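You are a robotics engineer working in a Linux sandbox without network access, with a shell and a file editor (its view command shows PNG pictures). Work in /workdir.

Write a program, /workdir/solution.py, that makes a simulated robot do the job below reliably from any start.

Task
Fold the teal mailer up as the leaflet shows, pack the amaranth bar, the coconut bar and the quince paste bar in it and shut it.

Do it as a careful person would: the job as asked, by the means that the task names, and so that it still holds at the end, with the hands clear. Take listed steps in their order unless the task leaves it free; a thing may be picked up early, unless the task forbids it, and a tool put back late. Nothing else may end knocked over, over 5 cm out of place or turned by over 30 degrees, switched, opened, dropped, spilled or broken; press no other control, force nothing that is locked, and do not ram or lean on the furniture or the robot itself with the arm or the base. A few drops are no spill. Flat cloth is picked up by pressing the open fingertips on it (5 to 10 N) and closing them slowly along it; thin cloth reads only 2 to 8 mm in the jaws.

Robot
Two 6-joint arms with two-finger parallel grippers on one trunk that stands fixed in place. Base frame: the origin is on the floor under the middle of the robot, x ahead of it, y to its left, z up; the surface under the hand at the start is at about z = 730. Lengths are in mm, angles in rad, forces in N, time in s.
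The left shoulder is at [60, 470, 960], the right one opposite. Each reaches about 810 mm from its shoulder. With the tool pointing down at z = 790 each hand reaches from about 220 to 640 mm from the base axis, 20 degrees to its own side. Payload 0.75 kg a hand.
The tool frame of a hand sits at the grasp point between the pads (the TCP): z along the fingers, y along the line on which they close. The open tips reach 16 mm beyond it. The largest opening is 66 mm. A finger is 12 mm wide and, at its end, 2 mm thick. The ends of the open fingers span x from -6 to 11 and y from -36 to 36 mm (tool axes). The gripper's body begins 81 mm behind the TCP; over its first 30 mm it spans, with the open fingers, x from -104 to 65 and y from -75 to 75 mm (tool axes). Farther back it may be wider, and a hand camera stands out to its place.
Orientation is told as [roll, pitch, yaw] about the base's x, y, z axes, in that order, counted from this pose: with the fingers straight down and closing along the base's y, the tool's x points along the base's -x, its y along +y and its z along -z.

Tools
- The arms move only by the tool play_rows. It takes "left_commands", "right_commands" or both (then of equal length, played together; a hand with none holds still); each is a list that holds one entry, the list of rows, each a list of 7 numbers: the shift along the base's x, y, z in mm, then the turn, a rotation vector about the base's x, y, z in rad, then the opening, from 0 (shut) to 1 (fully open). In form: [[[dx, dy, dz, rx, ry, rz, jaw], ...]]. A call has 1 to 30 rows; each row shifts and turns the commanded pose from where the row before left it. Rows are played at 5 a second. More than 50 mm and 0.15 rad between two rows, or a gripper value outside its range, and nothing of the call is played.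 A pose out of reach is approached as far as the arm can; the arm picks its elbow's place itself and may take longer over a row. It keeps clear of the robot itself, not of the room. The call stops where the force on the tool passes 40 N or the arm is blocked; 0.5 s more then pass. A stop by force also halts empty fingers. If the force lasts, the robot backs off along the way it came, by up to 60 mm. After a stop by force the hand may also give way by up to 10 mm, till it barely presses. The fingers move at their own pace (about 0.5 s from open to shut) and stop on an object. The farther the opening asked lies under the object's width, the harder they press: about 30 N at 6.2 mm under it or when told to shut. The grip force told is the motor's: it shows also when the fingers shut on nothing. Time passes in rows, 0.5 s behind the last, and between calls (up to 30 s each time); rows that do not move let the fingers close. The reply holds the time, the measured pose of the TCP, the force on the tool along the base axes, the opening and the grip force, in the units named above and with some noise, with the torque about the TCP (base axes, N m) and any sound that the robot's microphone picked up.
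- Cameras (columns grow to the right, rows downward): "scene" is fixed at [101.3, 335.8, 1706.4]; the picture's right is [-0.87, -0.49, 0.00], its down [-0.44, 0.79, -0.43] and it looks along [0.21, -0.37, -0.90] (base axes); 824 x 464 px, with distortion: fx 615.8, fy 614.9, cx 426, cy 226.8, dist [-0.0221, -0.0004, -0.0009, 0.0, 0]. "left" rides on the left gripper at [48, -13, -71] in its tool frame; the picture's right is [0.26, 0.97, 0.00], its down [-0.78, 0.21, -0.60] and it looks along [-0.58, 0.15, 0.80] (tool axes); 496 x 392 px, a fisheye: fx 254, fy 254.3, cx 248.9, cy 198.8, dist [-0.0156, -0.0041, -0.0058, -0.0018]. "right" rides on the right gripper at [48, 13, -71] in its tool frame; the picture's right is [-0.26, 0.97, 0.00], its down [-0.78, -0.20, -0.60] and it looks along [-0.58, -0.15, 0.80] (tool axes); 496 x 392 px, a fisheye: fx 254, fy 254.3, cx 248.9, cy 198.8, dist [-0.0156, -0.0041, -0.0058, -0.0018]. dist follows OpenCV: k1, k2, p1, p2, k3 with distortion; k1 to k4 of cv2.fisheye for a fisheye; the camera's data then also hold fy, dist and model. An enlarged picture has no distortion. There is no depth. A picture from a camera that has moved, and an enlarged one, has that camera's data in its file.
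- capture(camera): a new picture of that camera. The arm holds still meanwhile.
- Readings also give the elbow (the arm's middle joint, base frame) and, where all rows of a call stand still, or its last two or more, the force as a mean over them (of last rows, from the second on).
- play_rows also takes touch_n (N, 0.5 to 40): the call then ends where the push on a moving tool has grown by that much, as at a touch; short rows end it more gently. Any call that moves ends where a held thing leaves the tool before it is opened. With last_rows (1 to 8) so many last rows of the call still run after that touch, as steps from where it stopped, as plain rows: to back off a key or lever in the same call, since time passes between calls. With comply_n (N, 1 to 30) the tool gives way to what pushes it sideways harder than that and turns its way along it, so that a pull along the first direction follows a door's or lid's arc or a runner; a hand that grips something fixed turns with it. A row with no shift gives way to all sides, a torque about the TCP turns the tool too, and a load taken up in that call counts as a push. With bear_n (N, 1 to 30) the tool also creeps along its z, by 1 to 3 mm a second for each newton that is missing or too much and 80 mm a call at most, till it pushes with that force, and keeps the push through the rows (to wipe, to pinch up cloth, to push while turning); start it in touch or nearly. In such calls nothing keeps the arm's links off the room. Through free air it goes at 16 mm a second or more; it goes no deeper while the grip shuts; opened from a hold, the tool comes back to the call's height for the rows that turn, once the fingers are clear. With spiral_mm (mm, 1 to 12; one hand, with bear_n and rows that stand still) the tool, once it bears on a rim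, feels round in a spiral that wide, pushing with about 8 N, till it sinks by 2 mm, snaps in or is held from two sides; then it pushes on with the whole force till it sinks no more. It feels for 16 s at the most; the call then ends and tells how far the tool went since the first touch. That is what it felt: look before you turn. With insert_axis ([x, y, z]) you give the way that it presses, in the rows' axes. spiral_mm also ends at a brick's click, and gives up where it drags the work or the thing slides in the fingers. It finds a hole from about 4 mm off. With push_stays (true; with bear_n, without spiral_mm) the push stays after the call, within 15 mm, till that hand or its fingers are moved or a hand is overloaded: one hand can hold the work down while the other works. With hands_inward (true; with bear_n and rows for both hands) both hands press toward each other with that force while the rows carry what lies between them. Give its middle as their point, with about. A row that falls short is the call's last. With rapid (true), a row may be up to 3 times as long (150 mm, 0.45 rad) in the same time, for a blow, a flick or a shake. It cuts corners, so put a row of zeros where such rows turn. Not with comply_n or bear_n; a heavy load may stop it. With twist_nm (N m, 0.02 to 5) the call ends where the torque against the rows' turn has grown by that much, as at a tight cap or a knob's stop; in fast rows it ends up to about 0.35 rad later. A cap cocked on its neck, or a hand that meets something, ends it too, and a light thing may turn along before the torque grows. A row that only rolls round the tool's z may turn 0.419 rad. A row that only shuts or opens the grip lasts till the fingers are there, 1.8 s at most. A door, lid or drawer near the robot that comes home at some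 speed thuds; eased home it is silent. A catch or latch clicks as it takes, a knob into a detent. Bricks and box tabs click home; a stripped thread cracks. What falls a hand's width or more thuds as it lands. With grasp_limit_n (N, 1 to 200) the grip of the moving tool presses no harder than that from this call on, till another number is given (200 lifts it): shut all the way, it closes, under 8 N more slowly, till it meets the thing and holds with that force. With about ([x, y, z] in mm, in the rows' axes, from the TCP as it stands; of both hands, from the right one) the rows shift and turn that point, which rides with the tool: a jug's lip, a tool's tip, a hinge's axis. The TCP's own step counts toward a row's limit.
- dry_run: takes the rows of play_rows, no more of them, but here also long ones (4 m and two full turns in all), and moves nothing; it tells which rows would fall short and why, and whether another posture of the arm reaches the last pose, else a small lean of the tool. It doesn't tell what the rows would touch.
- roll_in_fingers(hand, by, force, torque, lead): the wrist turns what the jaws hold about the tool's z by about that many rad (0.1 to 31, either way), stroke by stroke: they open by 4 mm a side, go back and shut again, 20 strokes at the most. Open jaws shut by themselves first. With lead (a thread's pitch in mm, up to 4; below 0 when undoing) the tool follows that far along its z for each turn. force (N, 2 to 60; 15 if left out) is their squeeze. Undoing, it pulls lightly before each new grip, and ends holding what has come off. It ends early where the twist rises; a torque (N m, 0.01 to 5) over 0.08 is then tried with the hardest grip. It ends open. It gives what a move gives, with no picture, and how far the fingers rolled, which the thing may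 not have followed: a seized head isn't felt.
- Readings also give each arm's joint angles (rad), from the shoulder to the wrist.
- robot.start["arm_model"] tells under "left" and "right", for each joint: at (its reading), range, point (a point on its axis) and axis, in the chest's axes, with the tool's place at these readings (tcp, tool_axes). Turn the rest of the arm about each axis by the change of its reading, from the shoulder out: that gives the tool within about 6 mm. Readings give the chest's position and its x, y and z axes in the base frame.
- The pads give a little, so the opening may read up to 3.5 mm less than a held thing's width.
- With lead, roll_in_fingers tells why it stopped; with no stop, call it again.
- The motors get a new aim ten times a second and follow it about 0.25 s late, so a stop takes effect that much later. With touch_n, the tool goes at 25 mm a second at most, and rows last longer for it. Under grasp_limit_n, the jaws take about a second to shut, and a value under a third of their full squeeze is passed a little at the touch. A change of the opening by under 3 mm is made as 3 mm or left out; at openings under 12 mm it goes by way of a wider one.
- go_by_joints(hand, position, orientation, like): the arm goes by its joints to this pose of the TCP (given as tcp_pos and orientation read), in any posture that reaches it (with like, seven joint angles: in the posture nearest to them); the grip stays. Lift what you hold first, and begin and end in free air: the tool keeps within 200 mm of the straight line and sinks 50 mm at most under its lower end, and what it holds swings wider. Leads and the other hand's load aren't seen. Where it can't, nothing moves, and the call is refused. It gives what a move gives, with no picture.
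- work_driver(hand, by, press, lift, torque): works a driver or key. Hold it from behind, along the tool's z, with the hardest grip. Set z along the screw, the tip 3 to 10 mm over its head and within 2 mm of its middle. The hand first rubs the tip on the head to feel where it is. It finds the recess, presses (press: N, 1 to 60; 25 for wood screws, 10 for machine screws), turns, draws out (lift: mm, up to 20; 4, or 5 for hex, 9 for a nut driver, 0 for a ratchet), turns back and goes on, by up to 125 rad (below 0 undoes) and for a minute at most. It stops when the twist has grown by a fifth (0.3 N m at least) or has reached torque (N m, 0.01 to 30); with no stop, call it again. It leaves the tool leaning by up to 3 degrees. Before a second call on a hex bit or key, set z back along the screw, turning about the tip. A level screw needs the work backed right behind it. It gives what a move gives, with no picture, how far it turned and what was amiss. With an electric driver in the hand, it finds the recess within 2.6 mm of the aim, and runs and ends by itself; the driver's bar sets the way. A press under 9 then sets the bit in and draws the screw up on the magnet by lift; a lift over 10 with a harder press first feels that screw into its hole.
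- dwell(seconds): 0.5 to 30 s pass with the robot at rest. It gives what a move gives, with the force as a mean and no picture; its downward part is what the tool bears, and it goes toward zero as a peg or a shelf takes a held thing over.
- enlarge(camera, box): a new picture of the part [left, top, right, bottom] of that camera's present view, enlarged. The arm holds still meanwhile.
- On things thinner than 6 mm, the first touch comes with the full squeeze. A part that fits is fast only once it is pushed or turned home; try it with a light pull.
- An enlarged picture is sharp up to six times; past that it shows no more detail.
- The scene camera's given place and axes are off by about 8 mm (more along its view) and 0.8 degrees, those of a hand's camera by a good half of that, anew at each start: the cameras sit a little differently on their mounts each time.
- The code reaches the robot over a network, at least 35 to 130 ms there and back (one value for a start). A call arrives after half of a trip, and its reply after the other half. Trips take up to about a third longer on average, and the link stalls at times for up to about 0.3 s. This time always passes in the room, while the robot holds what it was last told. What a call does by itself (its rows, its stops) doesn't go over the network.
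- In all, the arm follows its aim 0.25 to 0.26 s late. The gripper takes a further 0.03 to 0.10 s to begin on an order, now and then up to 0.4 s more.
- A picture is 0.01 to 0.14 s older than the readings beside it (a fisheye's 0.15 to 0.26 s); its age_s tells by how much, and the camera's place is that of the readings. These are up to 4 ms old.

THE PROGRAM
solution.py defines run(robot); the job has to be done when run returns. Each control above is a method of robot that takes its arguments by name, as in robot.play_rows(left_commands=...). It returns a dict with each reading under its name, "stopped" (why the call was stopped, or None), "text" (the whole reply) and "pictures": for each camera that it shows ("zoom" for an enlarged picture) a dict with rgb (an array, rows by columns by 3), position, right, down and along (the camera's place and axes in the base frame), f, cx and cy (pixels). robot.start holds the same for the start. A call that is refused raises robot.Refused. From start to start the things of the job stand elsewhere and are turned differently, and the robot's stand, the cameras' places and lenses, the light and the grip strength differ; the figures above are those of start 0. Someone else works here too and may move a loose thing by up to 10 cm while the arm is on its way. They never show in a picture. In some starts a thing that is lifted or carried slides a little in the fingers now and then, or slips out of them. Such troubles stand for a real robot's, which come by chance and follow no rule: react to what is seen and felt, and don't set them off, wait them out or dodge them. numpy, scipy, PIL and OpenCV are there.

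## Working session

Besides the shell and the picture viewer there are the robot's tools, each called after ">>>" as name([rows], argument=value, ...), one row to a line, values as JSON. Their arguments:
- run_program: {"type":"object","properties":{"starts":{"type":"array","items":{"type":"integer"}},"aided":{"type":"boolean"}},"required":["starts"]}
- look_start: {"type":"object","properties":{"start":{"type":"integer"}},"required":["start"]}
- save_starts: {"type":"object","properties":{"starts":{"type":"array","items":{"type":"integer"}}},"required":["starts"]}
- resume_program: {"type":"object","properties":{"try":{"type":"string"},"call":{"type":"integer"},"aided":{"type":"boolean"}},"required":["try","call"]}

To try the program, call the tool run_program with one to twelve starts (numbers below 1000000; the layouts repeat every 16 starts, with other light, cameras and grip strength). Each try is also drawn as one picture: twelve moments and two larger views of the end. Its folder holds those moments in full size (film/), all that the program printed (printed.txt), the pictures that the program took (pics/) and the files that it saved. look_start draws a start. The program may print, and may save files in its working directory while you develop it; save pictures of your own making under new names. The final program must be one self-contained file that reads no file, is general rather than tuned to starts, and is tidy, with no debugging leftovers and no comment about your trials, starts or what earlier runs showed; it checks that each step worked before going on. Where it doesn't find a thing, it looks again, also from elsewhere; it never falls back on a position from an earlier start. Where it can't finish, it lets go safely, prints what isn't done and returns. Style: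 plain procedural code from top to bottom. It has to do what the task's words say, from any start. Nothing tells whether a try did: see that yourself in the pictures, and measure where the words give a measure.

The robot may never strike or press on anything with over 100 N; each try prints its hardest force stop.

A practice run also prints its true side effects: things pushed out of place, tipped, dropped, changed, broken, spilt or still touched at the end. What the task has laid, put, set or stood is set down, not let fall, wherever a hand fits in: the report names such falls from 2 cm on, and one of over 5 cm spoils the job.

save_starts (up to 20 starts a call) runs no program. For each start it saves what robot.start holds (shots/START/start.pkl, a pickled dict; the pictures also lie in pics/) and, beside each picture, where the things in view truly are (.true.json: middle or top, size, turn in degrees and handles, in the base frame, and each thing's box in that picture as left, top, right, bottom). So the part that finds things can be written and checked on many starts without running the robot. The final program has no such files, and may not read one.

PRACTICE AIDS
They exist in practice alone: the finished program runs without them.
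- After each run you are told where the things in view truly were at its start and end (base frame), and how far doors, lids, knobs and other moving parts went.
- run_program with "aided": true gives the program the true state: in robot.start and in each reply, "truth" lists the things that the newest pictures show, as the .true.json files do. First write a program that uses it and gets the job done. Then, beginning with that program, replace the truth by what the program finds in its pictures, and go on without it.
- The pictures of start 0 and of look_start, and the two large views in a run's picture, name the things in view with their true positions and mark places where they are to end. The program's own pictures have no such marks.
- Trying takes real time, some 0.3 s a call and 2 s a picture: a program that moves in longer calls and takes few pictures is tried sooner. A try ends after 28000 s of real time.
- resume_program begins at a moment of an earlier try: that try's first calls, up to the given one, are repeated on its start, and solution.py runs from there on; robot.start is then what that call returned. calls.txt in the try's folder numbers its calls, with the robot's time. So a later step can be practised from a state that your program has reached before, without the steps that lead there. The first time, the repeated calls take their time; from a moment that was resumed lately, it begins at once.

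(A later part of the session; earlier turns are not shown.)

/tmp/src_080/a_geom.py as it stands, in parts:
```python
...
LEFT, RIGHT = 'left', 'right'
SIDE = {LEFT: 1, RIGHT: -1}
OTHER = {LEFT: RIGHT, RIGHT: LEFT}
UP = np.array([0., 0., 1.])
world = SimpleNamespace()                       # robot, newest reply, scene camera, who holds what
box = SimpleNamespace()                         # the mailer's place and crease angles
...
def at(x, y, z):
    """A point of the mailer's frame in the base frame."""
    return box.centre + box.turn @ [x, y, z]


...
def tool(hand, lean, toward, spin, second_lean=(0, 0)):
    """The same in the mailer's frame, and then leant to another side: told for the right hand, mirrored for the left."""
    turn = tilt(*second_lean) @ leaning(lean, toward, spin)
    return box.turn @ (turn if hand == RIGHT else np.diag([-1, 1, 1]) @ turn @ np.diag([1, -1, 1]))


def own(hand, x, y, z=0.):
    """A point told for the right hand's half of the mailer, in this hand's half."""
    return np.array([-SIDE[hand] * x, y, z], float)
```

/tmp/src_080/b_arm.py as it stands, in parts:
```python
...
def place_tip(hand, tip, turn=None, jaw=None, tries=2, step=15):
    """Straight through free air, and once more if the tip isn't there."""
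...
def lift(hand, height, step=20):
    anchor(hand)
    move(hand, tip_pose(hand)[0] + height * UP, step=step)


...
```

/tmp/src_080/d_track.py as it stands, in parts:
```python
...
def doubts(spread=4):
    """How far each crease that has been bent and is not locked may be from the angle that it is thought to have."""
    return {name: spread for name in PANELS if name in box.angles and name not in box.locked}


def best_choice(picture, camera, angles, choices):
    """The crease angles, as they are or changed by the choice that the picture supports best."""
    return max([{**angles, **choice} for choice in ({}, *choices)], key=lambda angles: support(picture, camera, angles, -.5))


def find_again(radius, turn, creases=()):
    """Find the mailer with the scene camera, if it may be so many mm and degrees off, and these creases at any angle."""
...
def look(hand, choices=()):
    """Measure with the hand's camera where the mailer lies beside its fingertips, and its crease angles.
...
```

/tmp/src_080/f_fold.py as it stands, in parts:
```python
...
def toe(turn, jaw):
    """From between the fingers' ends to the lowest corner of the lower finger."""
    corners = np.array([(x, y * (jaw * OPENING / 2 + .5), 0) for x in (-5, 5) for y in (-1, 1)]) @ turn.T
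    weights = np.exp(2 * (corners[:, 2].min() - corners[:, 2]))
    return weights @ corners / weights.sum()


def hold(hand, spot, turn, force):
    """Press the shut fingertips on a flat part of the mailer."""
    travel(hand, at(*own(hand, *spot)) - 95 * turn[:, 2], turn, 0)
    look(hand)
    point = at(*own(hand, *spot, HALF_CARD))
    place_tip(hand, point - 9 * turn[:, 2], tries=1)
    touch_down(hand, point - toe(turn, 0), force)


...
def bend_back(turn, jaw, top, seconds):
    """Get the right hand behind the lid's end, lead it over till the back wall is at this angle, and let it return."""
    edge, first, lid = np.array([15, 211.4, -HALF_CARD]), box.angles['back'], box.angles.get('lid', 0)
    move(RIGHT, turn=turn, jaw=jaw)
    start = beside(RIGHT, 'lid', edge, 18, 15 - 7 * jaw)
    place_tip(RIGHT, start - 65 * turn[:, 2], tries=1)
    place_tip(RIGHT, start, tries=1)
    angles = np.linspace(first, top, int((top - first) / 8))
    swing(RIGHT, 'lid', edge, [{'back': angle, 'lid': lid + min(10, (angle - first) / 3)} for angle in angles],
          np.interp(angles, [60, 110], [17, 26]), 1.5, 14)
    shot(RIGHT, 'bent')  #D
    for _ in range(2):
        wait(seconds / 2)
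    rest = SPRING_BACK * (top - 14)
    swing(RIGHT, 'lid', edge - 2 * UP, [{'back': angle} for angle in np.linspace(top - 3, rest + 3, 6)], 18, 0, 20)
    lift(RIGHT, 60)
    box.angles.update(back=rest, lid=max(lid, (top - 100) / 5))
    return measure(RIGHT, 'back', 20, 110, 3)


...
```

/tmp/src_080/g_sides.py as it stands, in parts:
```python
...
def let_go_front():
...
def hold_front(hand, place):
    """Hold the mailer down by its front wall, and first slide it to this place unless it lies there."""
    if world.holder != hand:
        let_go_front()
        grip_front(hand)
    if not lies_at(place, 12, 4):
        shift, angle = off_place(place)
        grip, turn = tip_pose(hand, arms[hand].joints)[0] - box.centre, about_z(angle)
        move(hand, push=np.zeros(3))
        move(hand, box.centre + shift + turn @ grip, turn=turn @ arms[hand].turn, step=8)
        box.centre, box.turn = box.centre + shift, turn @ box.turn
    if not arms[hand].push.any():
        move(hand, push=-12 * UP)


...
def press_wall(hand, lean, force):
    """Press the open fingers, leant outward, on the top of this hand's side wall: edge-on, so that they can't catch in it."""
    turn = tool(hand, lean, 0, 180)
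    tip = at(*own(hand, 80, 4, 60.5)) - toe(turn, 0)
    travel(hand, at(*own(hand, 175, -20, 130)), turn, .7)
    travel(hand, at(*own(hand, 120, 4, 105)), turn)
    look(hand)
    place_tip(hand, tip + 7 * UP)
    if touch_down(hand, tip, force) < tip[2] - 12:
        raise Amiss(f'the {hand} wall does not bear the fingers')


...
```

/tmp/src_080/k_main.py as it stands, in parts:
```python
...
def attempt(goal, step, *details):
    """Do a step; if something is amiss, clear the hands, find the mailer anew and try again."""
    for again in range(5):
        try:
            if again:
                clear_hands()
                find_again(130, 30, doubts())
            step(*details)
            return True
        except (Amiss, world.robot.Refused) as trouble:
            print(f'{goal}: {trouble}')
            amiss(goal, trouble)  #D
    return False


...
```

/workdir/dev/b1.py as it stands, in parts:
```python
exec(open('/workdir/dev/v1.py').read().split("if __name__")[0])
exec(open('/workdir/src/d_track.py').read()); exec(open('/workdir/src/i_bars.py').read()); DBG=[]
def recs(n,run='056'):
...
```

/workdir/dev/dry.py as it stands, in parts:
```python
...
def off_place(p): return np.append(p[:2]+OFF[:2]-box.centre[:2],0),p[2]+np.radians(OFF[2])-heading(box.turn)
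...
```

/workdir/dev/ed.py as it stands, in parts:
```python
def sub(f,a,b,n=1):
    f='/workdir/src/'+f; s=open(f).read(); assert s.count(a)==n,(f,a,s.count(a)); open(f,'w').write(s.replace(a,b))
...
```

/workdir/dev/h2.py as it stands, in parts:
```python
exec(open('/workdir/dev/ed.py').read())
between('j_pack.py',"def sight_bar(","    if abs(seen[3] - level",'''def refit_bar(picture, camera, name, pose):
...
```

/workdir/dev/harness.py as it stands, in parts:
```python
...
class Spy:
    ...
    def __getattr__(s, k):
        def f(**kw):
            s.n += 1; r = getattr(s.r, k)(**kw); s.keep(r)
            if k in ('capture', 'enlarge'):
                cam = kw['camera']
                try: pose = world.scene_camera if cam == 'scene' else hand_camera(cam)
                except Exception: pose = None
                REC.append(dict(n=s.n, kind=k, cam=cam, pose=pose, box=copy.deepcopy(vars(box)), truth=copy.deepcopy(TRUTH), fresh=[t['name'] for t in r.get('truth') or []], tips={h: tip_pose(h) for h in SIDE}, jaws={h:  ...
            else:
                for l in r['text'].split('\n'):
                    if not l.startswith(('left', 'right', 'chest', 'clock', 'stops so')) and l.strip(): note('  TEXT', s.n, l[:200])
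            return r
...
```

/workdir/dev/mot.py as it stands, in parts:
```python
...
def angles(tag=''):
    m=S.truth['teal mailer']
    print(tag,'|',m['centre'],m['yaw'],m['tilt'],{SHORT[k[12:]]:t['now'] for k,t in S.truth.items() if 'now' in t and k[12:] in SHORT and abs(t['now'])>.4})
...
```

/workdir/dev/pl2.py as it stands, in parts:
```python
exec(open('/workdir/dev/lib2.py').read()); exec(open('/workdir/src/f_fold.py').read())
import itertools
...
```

View /tmp/a.png

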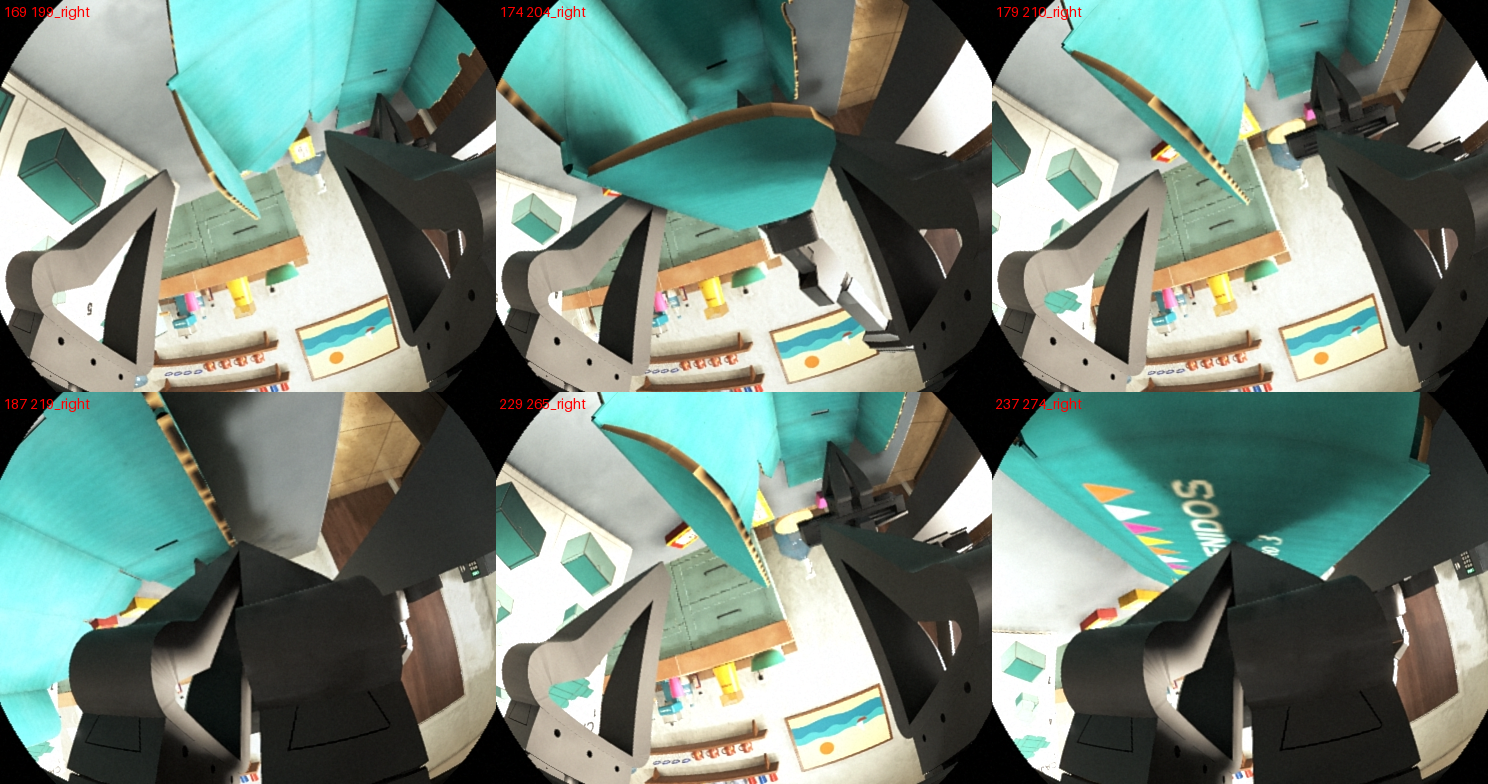

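```bash
cd /workdir; python3 - <<'E'
exec(open('/workdir/dev/ed.py').read())
sub('f_fold.py',"""    lift(RIGHT, 60)
    box.angles.update(back=rest""","""    lift(RIGHT, 82)                             # clear of the tuck flap, for the fingers to shut
    box.angles.update(back=rest""",1)
sub('g_sides.py',"""    turn = tool(hand, lean, 0, 180)
    tip = at(*own(hand, 80, 4, 60.5)) - toe(turn, 0)
""","""    turn = tool(hand, lean, 0, 180)
""",1)
sub('g_sides.py',"""    look(hand)
    place_tip(hand, tip + 7 * UP)
""","""    look(hand)
    tip = at(*own(hand, 80.5, 4, 60.5)) - toe(turn, 0)
    place_tip(hand, tip + 7 * UP)
""",1)
sub('g_sides.py',"""    if world.holder != hand:
        let_go_front()
""","""    if world.holder != hand:
        if SIDE[hand] * off_place(place)[1] < -.2:              # this hand's end has swung toward the robot
            hold_front(OTHER[hand], place)
        let_go_front()
""",1)
sub('d_track.py',"""def best_choice(""","""def unsure_creases():
    """The creases that a mishap may have left at any angle; a side wall, once it is locked, holds the front and the back."""
    return [name for name in doubts() if name != 'tuck' and not (box.locked and name in ('front', 'back'))]


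def best_choice(""",1)
sub('k_main.py',"find_again(130, 30, doubts())","find_again(130, 30, unsure_creases())",1)
s=open('/workdir/dev/harness.py').read()
s=s.replace("""if not l.startswith(('left', 'right', 'chest', 'clock', 'stops so')) and l.strip():""","""if 'out of reach' in l or not l.startswith(('left', 'right', 'chest', 'clock', 'stops so')) and l.strip():""")
open('/workdir/dev/harness.py','w').write(s)
E
sh dev/mk.sh g1; S=17 python3 dev/dry.py 5 | cut -c1-200 | grep -E ' r |!!'; S=17 python3 dev/dry.py 22 | cut -c1-200 | grep -E ' l |!!'
```

```text
5 r L1230 travel body (99, '') fing (33, 'front') hand 80 low 99 plat 66 q2 0.43 q5 0.68 q46 1.5
5 r L1231 travel body (85, 'rail/tuck') fing (12, 'tuck') hand 99 low 99 plat 99 q2 0.99 q5 1.00 q46 1.5
5 r L1234 bend_back>move body (85, 'rail/tuck') fing (20, 'tuck') hand 99 low 99 plat 99 q2 0.99 q5 1.06 q46 1.5
5 r L1234 bend_back>place_tip>move body (12, 'rail/tuck') fing (8, 'tuck') hand 99 low 86 plat 99 q2 1.13 q5 0.96 q46 1.5
5 r L1234 bend_back>swing body (12, 'rail/tuck') fing (-9, 'tuck') hand 99 low 87 plat 99 q2 1.09 q5 0.73 q46 1.5
5 r L1234 bend_back>lift>move body (61, 'rail/tuck') fing (23, 'tuck') hand 99 low 99 plat 99 q2 0.81 q5 0.94 q46 1.4
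5 r L1236 bend_back>move body (62, 'cube/tuck') fing (9, 'tuck') hand 99 low 99 plat 99 q2 0.74 q5 0.98 q46 1.4
5 r L1236 bend_back>place_tip>move body (20, 'rail/tuck') fing (1, 'tuck') hand 99 low 99 plat 99 q2 1.06 q5 1.00 q46 1.5
5 r L1236 bend_back>swing body (19, 'rail/tuck') fing (-12, 'tuck') hand 99 low 89 plat 38 q2 1.02 q5 0.56 q46 2.1
5 r L1236 bend_back>lift>move body (50, 'rail/tuck') fing (40, 'tuck') hand 99 low 99 plat 99 q2 0.60 q5 0.86 q46 1.5
5 r L1237 stand_aside body (90, 'cube/lid') fing (41, 'tuck') hand 99 low 99 plat 99 q2 0.50 q5 0.95 q46 1.3
22 l L1623 press_wall>travel body (99, '') fing (50, 'left wing') hand 99 low 74 plat 65 q2 0.55 q5 0.69 q46 1.7
22 l L1623 press_wall>place_tip>move body (65, 'cube/left wing') fing (6, 'left top') hand 99 low 41 plat 97 q2 0.68 q5 0.64 q46 1.8
22 l L1623 press_wall>touch_down body (62, 'cube/left wing') fing (1, 'left top') hand 99 low 34 plat 99 q2 0.70 q5 0.64 q46 1.9
22 l L1644 leave_wall>move body (51, 'cube/lid') fing (1, 'left top') hand 48 low 34 plat 80 q2 0.70 q5 0.64 q46 1.9
22 l L1653 stand_aside body (99, '') fing (96, 'left outer') hand 99 low 99 plat 79 q2 0.41 q5 0.76 q46 1.6  File "<stdin>", line 22
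    sub('d_track.py',"""def best_choice(""","""def unsure_creases():
                                            ^^^^^^^^^^^^^^^^^^^^^^^^
SyntaxError: invalid syntax. Perhaps you forgot a comma?
```

```bash
cd /workdir; python3 - <<'E'
exec(open('/workdir/dev/ed.py').read())
sub('f_fold.py','''    lift(RIGHT, 60)
    box.angles.update(back=rest''','''    lift(RIGHT, 82)                             # clear of the tuck flap, for the fingers to shut
    box.angles.update(back=rest''',1)
sub('g_sides.py','''    turn = tool(hand, lean, 0, 180)
    tip = at(*own(hand, 80, 4, 60.5)) - toe(turn, 0)
''','''    turn = tool(hand, lean, 0, 180)
''',1)
sub('g_sides.py','''    look(hand)
    place_tip(hand, tip + 7 * UP)
''','''    look(hand)
    tip = at(*own(hand, 80.5, 4, 60.5)) - toe(turn, 0)
    place_tip(hand, tip + 7 * UP)
''',1)
sub('g_sides.py','''    if world.holder != hand:
        let_go_front()
''','''    if world.holder != hand:
        if SIDE[hand] * off_place(place)[1] < -.2:              # this hand's end has swung toward the robot
            hold_front(OTHER[hand], place)
        let_go_front()
''',1)
sub('d_track.py','''def best_choice(''','''def unsure_creases():
    """The creases that a mishap may have left at any angle; a side wall, once it is locked, holds the front and the back."""
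    return [name for name in doubts() if name != 'tuck' and not (box.locked and name in ('front', 'back'))]


def best_choice(''',1)
sub('k_main.py',"find_again(130, 30, doubts())","find_again(130, 30, unsure_creases())",1)
s=open('/workdir/dev/harness.py').read()
s=s.replace("""if not l.startswith(('left', 'right', 'chest', 'clock', 'stops so')) and l.strip():""","""if 'out of reach' in l or not l.startswith(('left', 'right', 'chest', 'clock', 'stops so')) and l.strip():""")
open('/workdir/dev/harness.py','w').write(s)
E
sh dev/mk.sh g1; S=17 python3 dev/dry.py 5 | cut -c1-200 | grep -E ' r |!!'; S=17 python3 dev/dry.py 22 | cut -c1-200 | grep -E ' l |!!'
```

```text
5 r L1235 travel body (99, '') fing (33, 'front') hand 80 low 99 plat 66 q2 0.43 q5 0.68 q46 1.5
5 r L1236 travel body (85, 'rail/tuck') fing (12, 'tuck') hand 99 low 99 plat 99 q2 0.99 q5 1.00 q46 1.5
5 r L1239 bend_back>move body (85, 'rail/tuck') fing (20, 'tuck') hand 99 low 99 plat 99 q2 0.99 q5 1.06 q46 1.5
5 r L1239 bend_back>place_tip>move body (12, 'rail/tuck') fing (8, 'tuck') hand 99 low 86 plat 99 q2 1.13 q5 0.96 q46 1.5
5 r L1239 bend_back>swing body (12, 'rail/tuck') fing (-9, 'tuck') hand 99 low 87 plat 99 q2 1.09 q5 0.73 q46 1.5
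5 r L1239 bend_back>lift>move body (62, 'rail/tuck') fing (24, 'tuck') hand 99 low 99 plat 99 q2 0.81 q5 0.94 q46 1.4
5 r L1241 bend_back>move body (77, 'cube/tuck') fing (27, 'tuck') hand 99 low 99 plat 99 q2 0.72 q5 1.01 q46 1.3
5 r L1241 bend_back>place_tip>move body (20, 'rail/tuck') fing (1, 'tuck') hand 99 low 99 plat 99 q2 1.06 q5 1.00 q46 1.5
5 r L1241 bend_back>swing body (19, 'rail/tuck') fing (-12, 'tuck') hand 99 low 89 plat 38 q2 1.02 q5 0.56 q46 2.1
5 r L1241 bend_back>lift>move body (51, 'rail/tuck') fing (41, 'tuck') hand 99 low 99 plat 99 q2 0.60 q5 0.86 q46 1.5
5 r L1242 stand_aside body (99, '') fing (56, 'tuck') hand 99 low 99 plat 99 q2 0.48 q5 0.99 q46 1.2
22 l L1630 press_wall>travel body (99, '') fing (50, 'left wing') hand 99 low 74 plat 65 q2 0.55 q5 0.69 q46 1.7
22 l L1630 press_wall>place_tip>move body (66, 'cube/left wing') fing (6, 'left top') hand 99 low 41 plat 97 q2 0.68 q5 0.64 q46 1.8
22 l L1630 press_wall>touch_down body (62, 'cube/left wing') fing (1, 'left top') hand 99 low 34 plat 99 q2 0.70 q5 0.64 q46 1.9
22 l L1651 leave_wall>move body (51, 'cube/lid') fing (1, 'left top') hand 48 low 34 plat 80 q2 0.70 q5 0.64 q46 1.9
22 l L1660 stand_aside body (99, '') fing (96, 'left outer') hand 99 low 99 plat 79 q2 0.41 q5 0.76 q46 1.6
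```

>>> run_program(starts=[43,174,163,177,180,181,182,185,187,188,189,191], aided=true)

```text
start 43: the program ran to its end; ended at 1210 s after 622 calls; force stops 0; side effects: none; picture: runs/082_start43/film.png
truly, at the start (base frame, mm): teal mailer middle [365.0, -45.0, 731.0], turned -114.0 degrees; amaranth bar middle [546.0, 122.0, 738.0], turned -85.0 degrees; teal mailer inside top [369.0, -47.0, 733.0], turned -114.0 degrees; coconut bar middle [341.0, 176.0, 738.0], turned -9.0 degrees; quince paste bar middle [637.0, 127.0, 738.0], turned 133.0 degrees; teal mailer right back ear middle [395.0, -171.0, 731.0], turned to 0.0 degrees (shut 90.0, open 0.0); teal mailer back wall middle [439.0, -78.0, 731.0], turned to -0.0 degrees (shut 90.0, open 0.0); teal mailer right outer wall middle [319.0, -148.0, 731.0], turned to -0.0 degrees (shut 90.0, open 0.0); teal mailer right lid wing middle [473.0, -196.0, 731.0], turned to 0.0 degrees (shut 90.0, open 0.0); teal mailer right wall top middle [305.0, -178.0, 731.0], turned to -0.0 degrees (shut 90.0, open 0.0); teal mailer lid middle [511.0, -111.0, 731.0], turned to -0.0 degrees (shut 90.0, open 0.0); teal mailer right inner wall middle [292.0, -207.0, 731.0], turned to -0.0 degrees (shut 90.0, open 0.0); teal mailer left inner wall middle [439.0, 117.0, 731.0], turned to -0.0 degrees (shut 90.0, open 0.0); teal mailer right front ear middle [250.0, -105.0, 731.0], turned to -0.0 degrees (shut 90.0, open 0.0); teal mailer left front ear middle [335.0, 81.0, 731.0], turned to -0.0 degrees (shut 90.0, open 0.0); teal mailer front wall middle [292.0, -12.0, 731.0], turned to 0.0 degrees (shut 90.0, open 0.0)
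truly, at the end (base frame, mm): teal mailer middle [382.0, -30.0, 731.0], turned -90.0 degrees; amaranth bar middle [379.0, -41.0, 741.0], turned -90.0 degrees; teal mailer inside top [386.0, -30.0, 733.0], turned -90.0 degrees; coconut bar middle [383.0, -34.0, 757.0], turned -90.0 degrees; quince paste bar middle [383.0, -39.0, 773.0], turned 90.0 degrees; folded t-shirt middle [433.0, -435.0, 761.0], turned -89.0 degrees; folded t-shirt middle [425.0, -443.0, 740.0], turned -91.0 degrees; teal mailer right wall top middle [382.0, -111.0, 791.0], turned to 80.5 degrees (shut 90.0, open 0.0); teal mailer left wall top middle [382.0, 50.0, 791.0], turned to 80.6 degrees (shut 90.0, open 0.0); teal mailer right outer wall middle [382.0, -114.0, 761.0], turned to 89.6 degrees (shut 90.0, open 0.0); teal mailer right front ear middle [353.0, -111.0, 760.0], turned to 89.4 degrees (shut 90.0, open 0.0); teal mailer right inner wall middle [382.0, -107.0, 763.0], turned to 98.8 degrees (shut 90.0, open 0.0); teal mailer right lid wing middle [383.0, -100.0, 767.0], turned to 97.9 degrees (shut 90.0, open 0.0); teal mailer right back ear middle [410.0, -111.0, 759.0], turned to 89.5 degrees (shut 90.0, open 0.0); teal mailer left outer wall middle [382.0, 53.0, 761.0], turned to 89.6 degrees (shut 90.0, open 0.0); teal mailer left front ear middle [353.0, 50.0, 760.0], turned to 89.4 degrees (shut 90.0, open 0.0)
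truly, parts that move: teal mailer right back ear turns from 90 (shut) to 0 (open) degrees: 0 at the start, -1.2 to 147.3 on the way, 89.5 at the end; teal mailer back wall turns from 90 (shut) to 0 (open) degrees: -0 at the start, -0 to 93.3 on the way, 90.7 at the end; teal mailer right outer wall turns from 90 (shut) to 0 (open) degrees: -0 at the start, -0 to 90.5 on the way, 89.6 at the end; teal mailer right lid wing turns from 90 (shut) to 0 (open) degrees: 0 at the start, 0 to 163.6 on the way, 97.9 at the end; teal mailer right wall top turns from 90 (shut) to 0 (open) degrees: -0 at the start, -0.2 to 98.8 on the way, 80.5 at the end; teal mailer lid turns from 90 (shut) to 0 (open) degrees: -0 at the start, -83.6 to 91.4 on the way, 91.3 at the end; teal mailer right inner wall turns from 90 (shut) to 0 (open) degrees: -0 at the start, -0 to 98.9 on the way, 98.8 at the end; teal mailer left inner wall turns from 90 (shut) to 0 (open) degrees: -0 at the start, -0 to 102.5 on the way, 98.6 at the end

start 174: the program ran to its end; ended at 1248 s after 656 calls; force stops 0; side effects: none; picture: runs/082_start174/film.png
truly, at the start (base frame, mm): teal mailer middle [438.0, -93.0, 731.0], turned -130.0 degrees; amaranth bar middle [334.0, 78.0, 738.0], turned -100.0 degrees; teal mailer inside top [441.0, -96.0, 733.0], turned -130.0 degrees; coconut bar middle [259.0, 122.0, 738.0], turned 108.0 degrees; quince paste bar middle [597.0, 139.0, 738.0], turned 160.0 degrees; teal mailer left front ear middle [443.0, 36.0, 731.0], turned to -0.0 degrees (shut 90.0, open 0.0); teal mailer right front ear middle [311.0, -120.0, 731.0], turned to -0.0 degrees (shut 90.0, open 0.0); teal mailer front wall middle [376.0, -41.0, 731.0],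 turned to 0.0 degrees (shut 90.0, open 0.0); teal mailer right outer wall middle [365.0, -180.0, 731.0], turned to -0.0 degrees (shut 90.0, open 0.0); teal mailer right wall top middle [344.0, -205.0, 731.0], turned to -0.0 degrees (shut 90.0, open 0.0); teal mailer right inner wall middle [323.0, -229.0, 731.0], turned to -0.0 degrees (shut 90.0, open 0.0); teal mailer right back ear middle [433.0, -223.0, 731.0], turned to 0.0 degrees (shut 90.0, open 0.0); teal mailer left outer wall middle [511.0, -7.0, 731.0], turned to -0.0 degrees (shut 90.0, open 0.0); teal mailer left wall top middle [532.0, 18.0, 731.0], turned to -0.0 degrees (shut 90.0, open 0.0); teal mailer back wall middle [500.0, -146.0, 731.0], turned to -0.0 degrees (shut 90.0, open 0.0); teal mailer left inner wall middle [553.0, 42.0, 731.0], turned to -0.0 degrees (shut 90.0, open 0.0)
truly, at the end (base frame, mm): teal mailer middle [372.0, -31.0, 731.0], turned -88.0 degrees; amaranth bar middle [369.0, -38.0, 757.0], turned -88.0 degrees; teal mailer inside top [376.0, -31.0, 733.0], turned -88.0 degrees; coconut bar middle [367.0, -35.0, 741.0], turned 92.0 degrees; quince paste bar middle [371.0, -40.0, 773.0], turned 92.0 degrees; folded t-shirt middle [383.0, -485.0, 761.0], turned -89.0 degrees; teal mailer right wall top middle [374.0, -111.0, 791.0], turned to 80.5 degrees (shut 90.0, open 0.0); teal mailer left wall top middle [369.0, 49.0, 791.0], turned to 84.2 degrees (shut 90.0, open 0.0); folded t-shirt middle [375.0, -493.0, 740.0], turned -91.0 degrees; teal mailer right outer wall middle [374.0, -114.0, 761.0], turned to 89.6 degrees (shut 90.0, open 0.0); teal mailer right front ear middle [344.0, -112.0, 760.0], turned to 89.4 degrees (shut 90.0, open 0.0); teal mailer right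 inner wall middle [374.0, -107.0, 763.0], turned to 98.7 degrees (shut 90.0, open 0.0); teal mailer right lid wing middle [375.0, -100.0, 767.0], turned to 96.4 degrees (shut 90.0, open 0.0); teal mailer right back ear middle [402.0, -110.0, 759.0], turned to 89.5 degrees (shut 90.0, open 0.0); teal mailer left outer wall middle [369.0, 53.0, 761.0], turned to 89.6 degrees (shut 90.0, open 0.0); teal mailer left front ear middle [340.0, 49.0, 760.0], turned to 89.4 degrees (shut 90.0, open 0.0)
truly, parts that move: teal mailer left front ear turns from 90 (shut) to 0 (open) degrees: -0 at the start, -8.7 to 138.6 on the way, 89.4 at the end; teal mailer right front ear turns from 90 (shut) to 0 (open) degrees: -0 at the start, -8.7 to 146.4 on the way, 89.4 at the end; teal mailer front wall turns from 90 (shut) to 0 (open) degrees: 0 at the start, 0 to 139 on the way, 89.1 at the end; teal mailer right outer wall turns from 90 (shut) to 0 (open) degrees: -0 at the start, -0 to 90.5 on the way, 89.6 at the end; teal mailer right wall top turns from 90 (shut) to 0 (open) degrees: -0 at the start, -0.1 to 98.7 on the way, 80.5 at the end; teal mailer right inner wall turns from 90 (shut) to 0 (open) degrees: -0 at the start, -0 to 98.8 on the way, 98.7 at the end; teal mailer right back ear turns from 90 (shut) to 0 (open) degrees: 0 at the start, -1.1 to 148.9 on the way, 89.5 at the end; teal mailer left outer wall turns from 90 (shut) to 0 (open) degrees: -0 at the start, -0 to 90.5 on the way, 89.6 at the end
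make room on the table: the coconut bar has been moved

start 163: the program ran to its end; ended at 1188 s after 603 calls; force stops 0; side effects: none; picture: runs/082_start163/film.png
truly, at the start (base frame, mm): teal mailer middle [349.0, -111.0, 731.0], turned -68.0 degrees; amaranth bar middle [469.0, 162.0, 738.0], turned -83.0 degrees; teal mailer inside top [352.0, -110.0, 733.0], turned -68.0 degrees; coconut bar middle [371.0, 143.0, 738.0], turned 134.0 degrees; quince paste bar middle [570.0, 154.0, 738.0], turned 21.0 degrees; teal mailer left inner wall middle [281.0, 54.0, 731.0], turned to -0.0 degrees (shut 90.0, open 0.0); teal mailer left back ear middle [383.0, 14.0, 731.0], turned to 0.0 degrees (shut 90.0, open 0.0); teal mailer left lid wing middle [462.0, 36.0, 731.0], turned to 0.0 degrees (shut 90.0, open 0.0); teal mailer left wall top middle [293.0, 24.0, 731.0], turned to -0.0 degrees (shut 90.0, open 0.0); teal mailer left outer wall middle [306.0, -6.0, 731.0], turned to -0.0 degrees (shut 90.0, open 0.0); teal mailer left front ear middle [236.0, -46.0, 731.0], turned to -0.0 degrees (shut 90.0, open 0.0); teal mailer front wall middle [274.0, -142.0, 731.0], turned to 0.0 degrees (shut 90.0, open 0.0); teal mailer lid middle [497.0, -50.0, 731.0], turned to -0.0 degrees (shut 90.0, open 0.0); teal mailer back wall middle [424.0, -80.0, 731.0], turned to -0.0 degrees (shut 90.0, open 0.0); teal mailer right front ear middle [314.0, -236.0, 731.0], turned to -0.0 degrees (shut 90.0, open 0.0); teal mailer tuck flap middle [567.0, -22.0, 731.0], turned to -0.0 degrees (shut 90.0, open 0.0)
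truly, at the end (base frame, mm): teal mailer middle [378.0, -34.0, 731.0], turned -89.0 degrees; amaranth bar middle [377.0, -41.0, 757.0], turned -88.0 degrees; teal mailer inside top [382.0, -34.0, 733.0], turned -89.0 degrees; coconut bar middle [375.0, -36.0, 773.0], turned 92.0 degrees; quince paste bar middle [376.0, -35.0, 741.0], turned -88.0 degrees; folded t-shirt middle [383.0, -435.0, 761.0], turned -89.0 degrees; folded t-shirt middle [375.0, -443.0, 740.0], turned -91.0 degrees; teal mailer right wall top middle [380.0, -114.0, 791.0], turned to 80.8 degrees (shut 90.0, open 0.0); teal mailer left wall top middle [376.0, 46.0, 791.0], turned to 86.4 degrees (shut 90.0, open 0.0); teal mailer right outer wall middle [381.0, -118.0, 761.0], turned to 89.6 degrees (shut 90.0, open 0.0); teal mailer left outer wall middle [376.0, 49.0, 761.0], turned to 89.5 degrees (shut 90.0, open 0.0); teal mailer right front ear middle [351.0, -115.0, 760.0], turned to 89.4 degrees (shut 90.0, open 0.0); teal mailer left front ear middle [347.0, 45.0, 760.0], turned to 89.4 degrees (shut 90.0, open 0.0); teal mailer right inner wall middle [380.0, -110.0, 763.0], turned to 98.4 degrees (shut 90.0, open 0.0); teal mailer left inner wall middle [376.0, 42.0, 762.0], turned to 92.9 degrees (shut 90.0, open 0.0); teal mailer right lid wing middle [381.0, -104.0, 767.0], turned to 96.4 degrees (shut 90.0, open 0.0)
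truly, parts that move: teal mailer left inner wall turns from 90 (shut) to 0 (open) degrees: -0 at the start, -0 to 109 on the way, 92.9 at the end; teal mailer left back ear turns from 90 (shut) to 0 (open) degrees: 0 at the start, -8.4 to 155.7 on the way, 89.5 at the end; teal mailer left lid wing turns from 90 (shut) to 0 (open) degrees: 0 at the start, 0 to 160.5 on the way, 95.7 at the end; teal mailer left wall top turns from 90 (shut) to 0 (open) degrees: -0 at the start, -0.1 to 92.9 on the way, 86.4 at the end; teal mailer left outer wall turns from 90 (shut) to 0 (open) degrees: -0 at the start, -0 to 90.6 on the way, 89.5 at the end; teal mailer left front ear turns from 90 (shut) to 0 (open) degrees: -0 at the start, -9.4 to 150 on the way, 89.4 at the end; teal mailer front wall turns from 90 (shut) to 0 (open) degrees: 0 at the start, 0 to 139.3 on the way, 89.1 at the end; teal mailer lid turns from 90 (shut) to 0 (open) degrees: -0 at the start, -81.1 to 91.4 on the way, 91.4 at the end

start 177: the program ran to its end; ended at 1298 s after 700 calls; force stops 0; side effects: none; picture: runs/082_start177/film.png
truly, at the start (base frame, mm): teal mailer middle [412.0, -172.0, 731.0], turned -144.0 degrees; amaranth bar middle [414.0, 88.0, 738.0], turned -7.0 degrees; teal mailer inside top [414.0, -175.0, 733.0], turned -144.0 degrees; coconut bar middle [298.0, 120.0, 738.0], turned 11.0 degrees; quince paste bar middle [559.0, 105.0, 738.0], turned -37.0 degrees; teal mailer right front ear middle [282.0, -167.0, 731.0], turned to -0.0 degrees (shut 90.0, open 0.0); teal mailer front wall middle [365.0, -106.0, 731.0], turned to 0.0 degrees (shut 90.0, open 0.0); teal mailer right outer wall middle [320.0, -238.0, 731.0], turned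 to -0.0 degrees (shut 90.0, open 0.0); teal mailer right wall top middle [294.0, -257.0, 731.0], turned to -0.0 degrees (shut 90.0, open 0.0); teal mailer right inner wall middle [268.0, -276.0, 731.0], turned to -0.0 degrees (shut 90.0, open 0.0); teal mailer right back ear middle [376.0, -296.0, 731.0], turned to 0.0 degrees (shut 90.0, open 0.0); teal mailer left front ear middle [448.0, -47.0, 731.0], turned to -0.0 degrees (shut 90.0, open 0.0); teal mailer back wall middle [459.0, -238.0, 731.0], turned to -0.0 degrees (shut 90.0, open 0.0); teal mailer left outer wall middle [504.0, -106.0, 731.0], turned to -0.0 degrees (shut 90.0, open 0.0); teal mailer left wall top middle [530.0, -86.0, 731.0], turned to -0.0 degrees (shut 90.0, open 0.0); teal mailer left back ear middle [542.0, -176.0, 731.0], turned to 0.0 degrees (shut 90.0, open 0.0)
truly, at the end (base frame, mm): teal mailer middle [380.0, -34.0, 731.0], turned -90.0 degrees; teal mailer inside top [384.0, -34.0, 733.0], turned -90.0 degrees; coconut bar middle [378.0, -41.0, 741.0], turned -90.0 degrees; quince paste bar middle [381.0, -42.0, 757.0], turned -90.0 degrees; folded t-shirt middle [383.0, -485.0, 761.0], turned -89.0 degrees; teal mailer right wall top middle [381.0, -114.0, 791.0], turned to 82.3 degrees (shut 90.0, open 0.0); teal mailer left wall top middle [380.0, 46.0, 791.0], turned to 84.9 degrees (shut 90.0, open 0.0); folded t-shirt middle [375.0, -493.0, 740.0], turned -91.0 degrees; teal mailer right outer wall middle [381.0, -118.0, 761.0], turned to 89.6 degrees (shut 90.0, open 0.0); teal mailer right front ear middle [351.0, -114.0, 760.0], turned to 89.4 degrees (shut 90.0, open 0.0); teal mailer right inner wall middle [381.0, -110.0, 763.0], turned to 97.0 degrees (shut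 90.0, open 0.0); teal mailer left outer wall middle [380.0, 49.0, 761.0], turned to 89.5 degrees (shut 90.0, open 0.0); teal mailer right lid wing middle [382.0, -103.0, 767.0], turned to 99.1 degrees (shut 90.0, open 0.0); teal mailer right back ear middle [409.0, -114.0, 759.0], turned to 89.5 degrees (shut 90.0, open 0.0); teal mailer left front ear middle [351.0, 46.0, 760.0], turned to 89.4 degrees (shut 90.0, open 0.0); teal mailer left inner wall middle [380.0, 42.0, 762.0], turned to 94.4 degrees (shut 90.0, open 0.0)
truly, parts that move: teal mailer right front ear turns from 90 (shut) to 0 (open) degrees: -0 at the start, -11.1 to 148.9 on the way, 89.4 at the end; teal mailer front wall turns from 90 (shut) to 0 (open) degrees: 0 at the start, 0 to 140.2 on the way, 89.1 at the end; teal mailer right outer wall turns from 90 (shut) to 0 (open) degrees: -0 at the start, -0 to 90.5 on the way, 89.6 at the end; teal mailer right wall top turns from 90 (shut) to 0 (open) degrees: -0 at the start, -1 to 98.5 on the way, 82.3 at the end; teal mailer right inner wall turns from 90 (shut) to 0 (open) degrees: -0 at the start, -0 to 107.7 on the way, 97 at the end; teal mailer right back ear turns from 90 (shut) to 0 (open) degrees: 0 at the start, -1.2 to 149 on the way, 89.5 at the end; teal mailer left front ear turns from 90 (shut) to 0 (open) degrees: -0 at the start, -11.1 to 144.3 on the way, 89.4 at the end; teal mailer back wall turns from 90 (shut) to 0 (open) degrees: -0 at the start, -0 to 94.6 on the way, 90.6 at the end
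make room on the table: the coconut bar has been moved

start 180: the program ran to its end; ended at 1175 s after 606 calls; force stops 0; side effects: none; picture: runs/082_start180/film.png
truly, at the start (base frame, mm): teal mailer middle [347.0, -99.0, 731.0], turned -66.0 degrees; amaranth bar middle [437.0, 149.0, 738.0], turned -96.0 degrees; teal mailer inside top [350.0, -97.0, 733.0], turned -66.0 degrees; coconut bar middle [350.0, 193.0, 738.0], turned 164.0 degrees; quince paste bar middle [604.0, 192.0, 738.0], turned -162.0 degrees; teal mailer front wall middle [273.0, -131.0, 731.0], turned to 0.0 degrees (shut 90.0, open 0.0); teal mailer back wall middle [421.0, -66.0, 731.0], turned to -0.0 degrees (shut 90.0, open 0.0); teal mailer right outer wall middle [392.0, -202.0, 731.0], turned to -0.0 degrees (shut 90.0, open 0.0); teal mailer right front ear middle [315.0, -225.0, 731.0], turned to -0.0 degrees (shut 90.0, open 0.0); teal mailer left outer wall middle [301.0, 5.0, 731.0], turned to -0.0 degrees (shut 90.0, open 0.0); teal mailer left front ear middle [233.0, -37.0, 731.0], turned to -0.0 degrees (shut 90.0, open 0.0); teal mailer right back ear middle [461.0, -160.0, 731.0], turned to 0.0 degrees (shut 90.0, open 0.0); teal mailer right wall top middle [406.0, -232.0, 731.0], turned to -0.0 degrees (shut 90.0, open 0.0); teal mailer left back ear middle [378.0, 27.0, 731.0], turned to 0.0 degrees (shut 90.0, open 0.0); teal mailer left wall top middle [288.0, 35.0, 731.0], turned to -0.0 degrees (shut 90.0, open 0.0); teal mailer right inner wall middle [419.0, -261.0, 731.0], turned to -0.0 degrees (shut 90.0, open 0.0)
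truly, at the end (base frame, mm): teal mailer middle [375.0, -37.0, 731.0], turned -89.0 degrees; amaranth bar middle [373.0, -43.0, 757.0], turned -89.0 degrees; teal mailer inside top [379.0, -37.0, 733.0], turned -89.0 degrees; coconut bar middle [370.0, -44.0, 741.0], turned 91.0 degrees; quince paste bar middle [372.0, -43.0, 773.0], turned 91.0 degrees; folded t-shirt middle [383.0, -435.0, 761.0], turned -89.0 degrees; folded t-shirt middle [375.0, -443.0, 740.0], turned -91.0 degrees; teal mailer right wall top middle [376.0, -117.0, 791.0], turned to 80.5 degrees (shut 90.0, open 0.0); teal mailer left wall top middle [374.0, 43.0, 791.0], turned to 84.9 degrees (shut 90.0, open 0.0); teal mailer right outer wall middle [376.0, -121.0, 761.0], turned to 89.6 degrees (shut 90.0, open 0.0); teal mailer right front ear middle [347.0, -117.0, 760.0], turned to 89.4 degrees (shut 90.0, open 0.0); teal mailer right inner wall middle [376.0, -113.0, 763.0], turned to 98.7 degrees (shut 90.0, open 0.0); teal mailer left outer wall middle [374.0, 47.0, 761.0], turned to 89.5 degrees (shut 90.0, open 0.0); teal mailer right lid wing middle [377.0, -106.0, 767.0], turned to 97.2 degrees (shut 90.0, open 0.0); teal mailer right back ear middle [404.0, -117.0, 759.0], turned to 89.5 degrees (shut 90.0, open 0.0); teal mailer left front ear middle [345.0, 43.0, 760.0], turned to 89.4 degrees (shut 90.0, open 0.0)
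truly, parts that move: teal mailer front wall turns from 90 (shut) to 0 (open) degrees: 0 at the start, 0 to 138.1 on the way, 89.1 at the end; teal mailer back wall turns from 90 (shut) to 0 (open) degrees: -0 at the start, -0 to 94.1 on the way, 90.7 at the end; teal mailer right outer wall turns from 90 (shut) to 0 (open) degrees: -0 at the start, -0 to 90.5 on the way, 89.6 at the end; teal mailer right front ear turns from 90 (shut) to 0 (open) degrees: -0 at the start, -6.9 to 147.2 on the way, 89.4 at the end; teal mailer left outer wall turns from 90 (shut) to 0 (open) degrees: -0 at the start, -0 to 90.8 on the way, 89.5 at the end; teal mailer left front ear turns from 90 (shut) to 0 (open) degrees: -0 at the start, -6.9 to 149.2 on the way, 89.4 at the end; teal mailer right back ear turns from 90 (shut) to 0 (open) degrees: 0 at the start, -1.2 to 148.2 on the way, 89.5 at the end; teal mailer right wall top turns from 90 (shut) to 0 (open) degrees: -0 at the start, -0.7 to 98.6 on the way, 80.5 at the end

start 181: the program ran to its end; ended at 1190 s after 639 calls; force stops 0; side effects: none; picture: runs/082_start181/film.png
truly, at the start (base frame, mm): teal mailer middle [339.0, -106.0, 731.0], turned -55.0 degrees; amaranth bar middle [634.0, 163.0, 738.0], turned -57.0 degrees; teal mailer inside top [342.0, -104.0, 733.0], turned -55.0 degrees; coconut bar middle [284.0, 167.0, 738.0], turned 32.0 degrees; quince paste bar middle [518.0, 150.0, 738.0], turned -32.0 degrees; teal mailer front wall middle [272.0, -152.0, 731.0], turned to 0.0 degrees (shut 90.0, open 0.0); teal mailer right front ear middle [332.0, -235.0, 731.0], turned to -0.0 degrees (shut 90.0, open 0.0); teal mailer right outer wall middle [403.0, -199.0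, 731.0], turned to -0.0 degrees (shut 90.0, open 0.0); teal mailer left lid wing middle [417.0, 62.0, 731.0], turned to 0.0 degrees (shut 90.0, open 0.0); teal mailer back wall middle [405.0, -60.0, 731.0], turned to -0.0 degrees (shut 90.0, open 0.0); teal mailer left front ear middle [215.0, -67.0, 731.0], turned to -0.0 degrees (shut 90.0, open 0.0); teal mailer left outer wall middle [274.0, -13.0, 731.0], turned to -0.0 degrees (shut 90.0, open 0.0); teal mailer right wall top middle [422.0, -226.0, 731.0], turned to -0.0 degrees (shut 90.0, open 0.0); teal mailer right back ear middle [462.0, -145.0, 731.0], turned to 0.0 degrees (shut 90.0, open 0.0); teal mailer left back ear middle [346.0, 24.0, 731.0], turned to 0.0 degrees (shut 90.0, open 0.0); teal mailer left wall top middle [255.0, 14.0, 731.0], turned to -0.0 degrees (shut 90.0, open 0.0)
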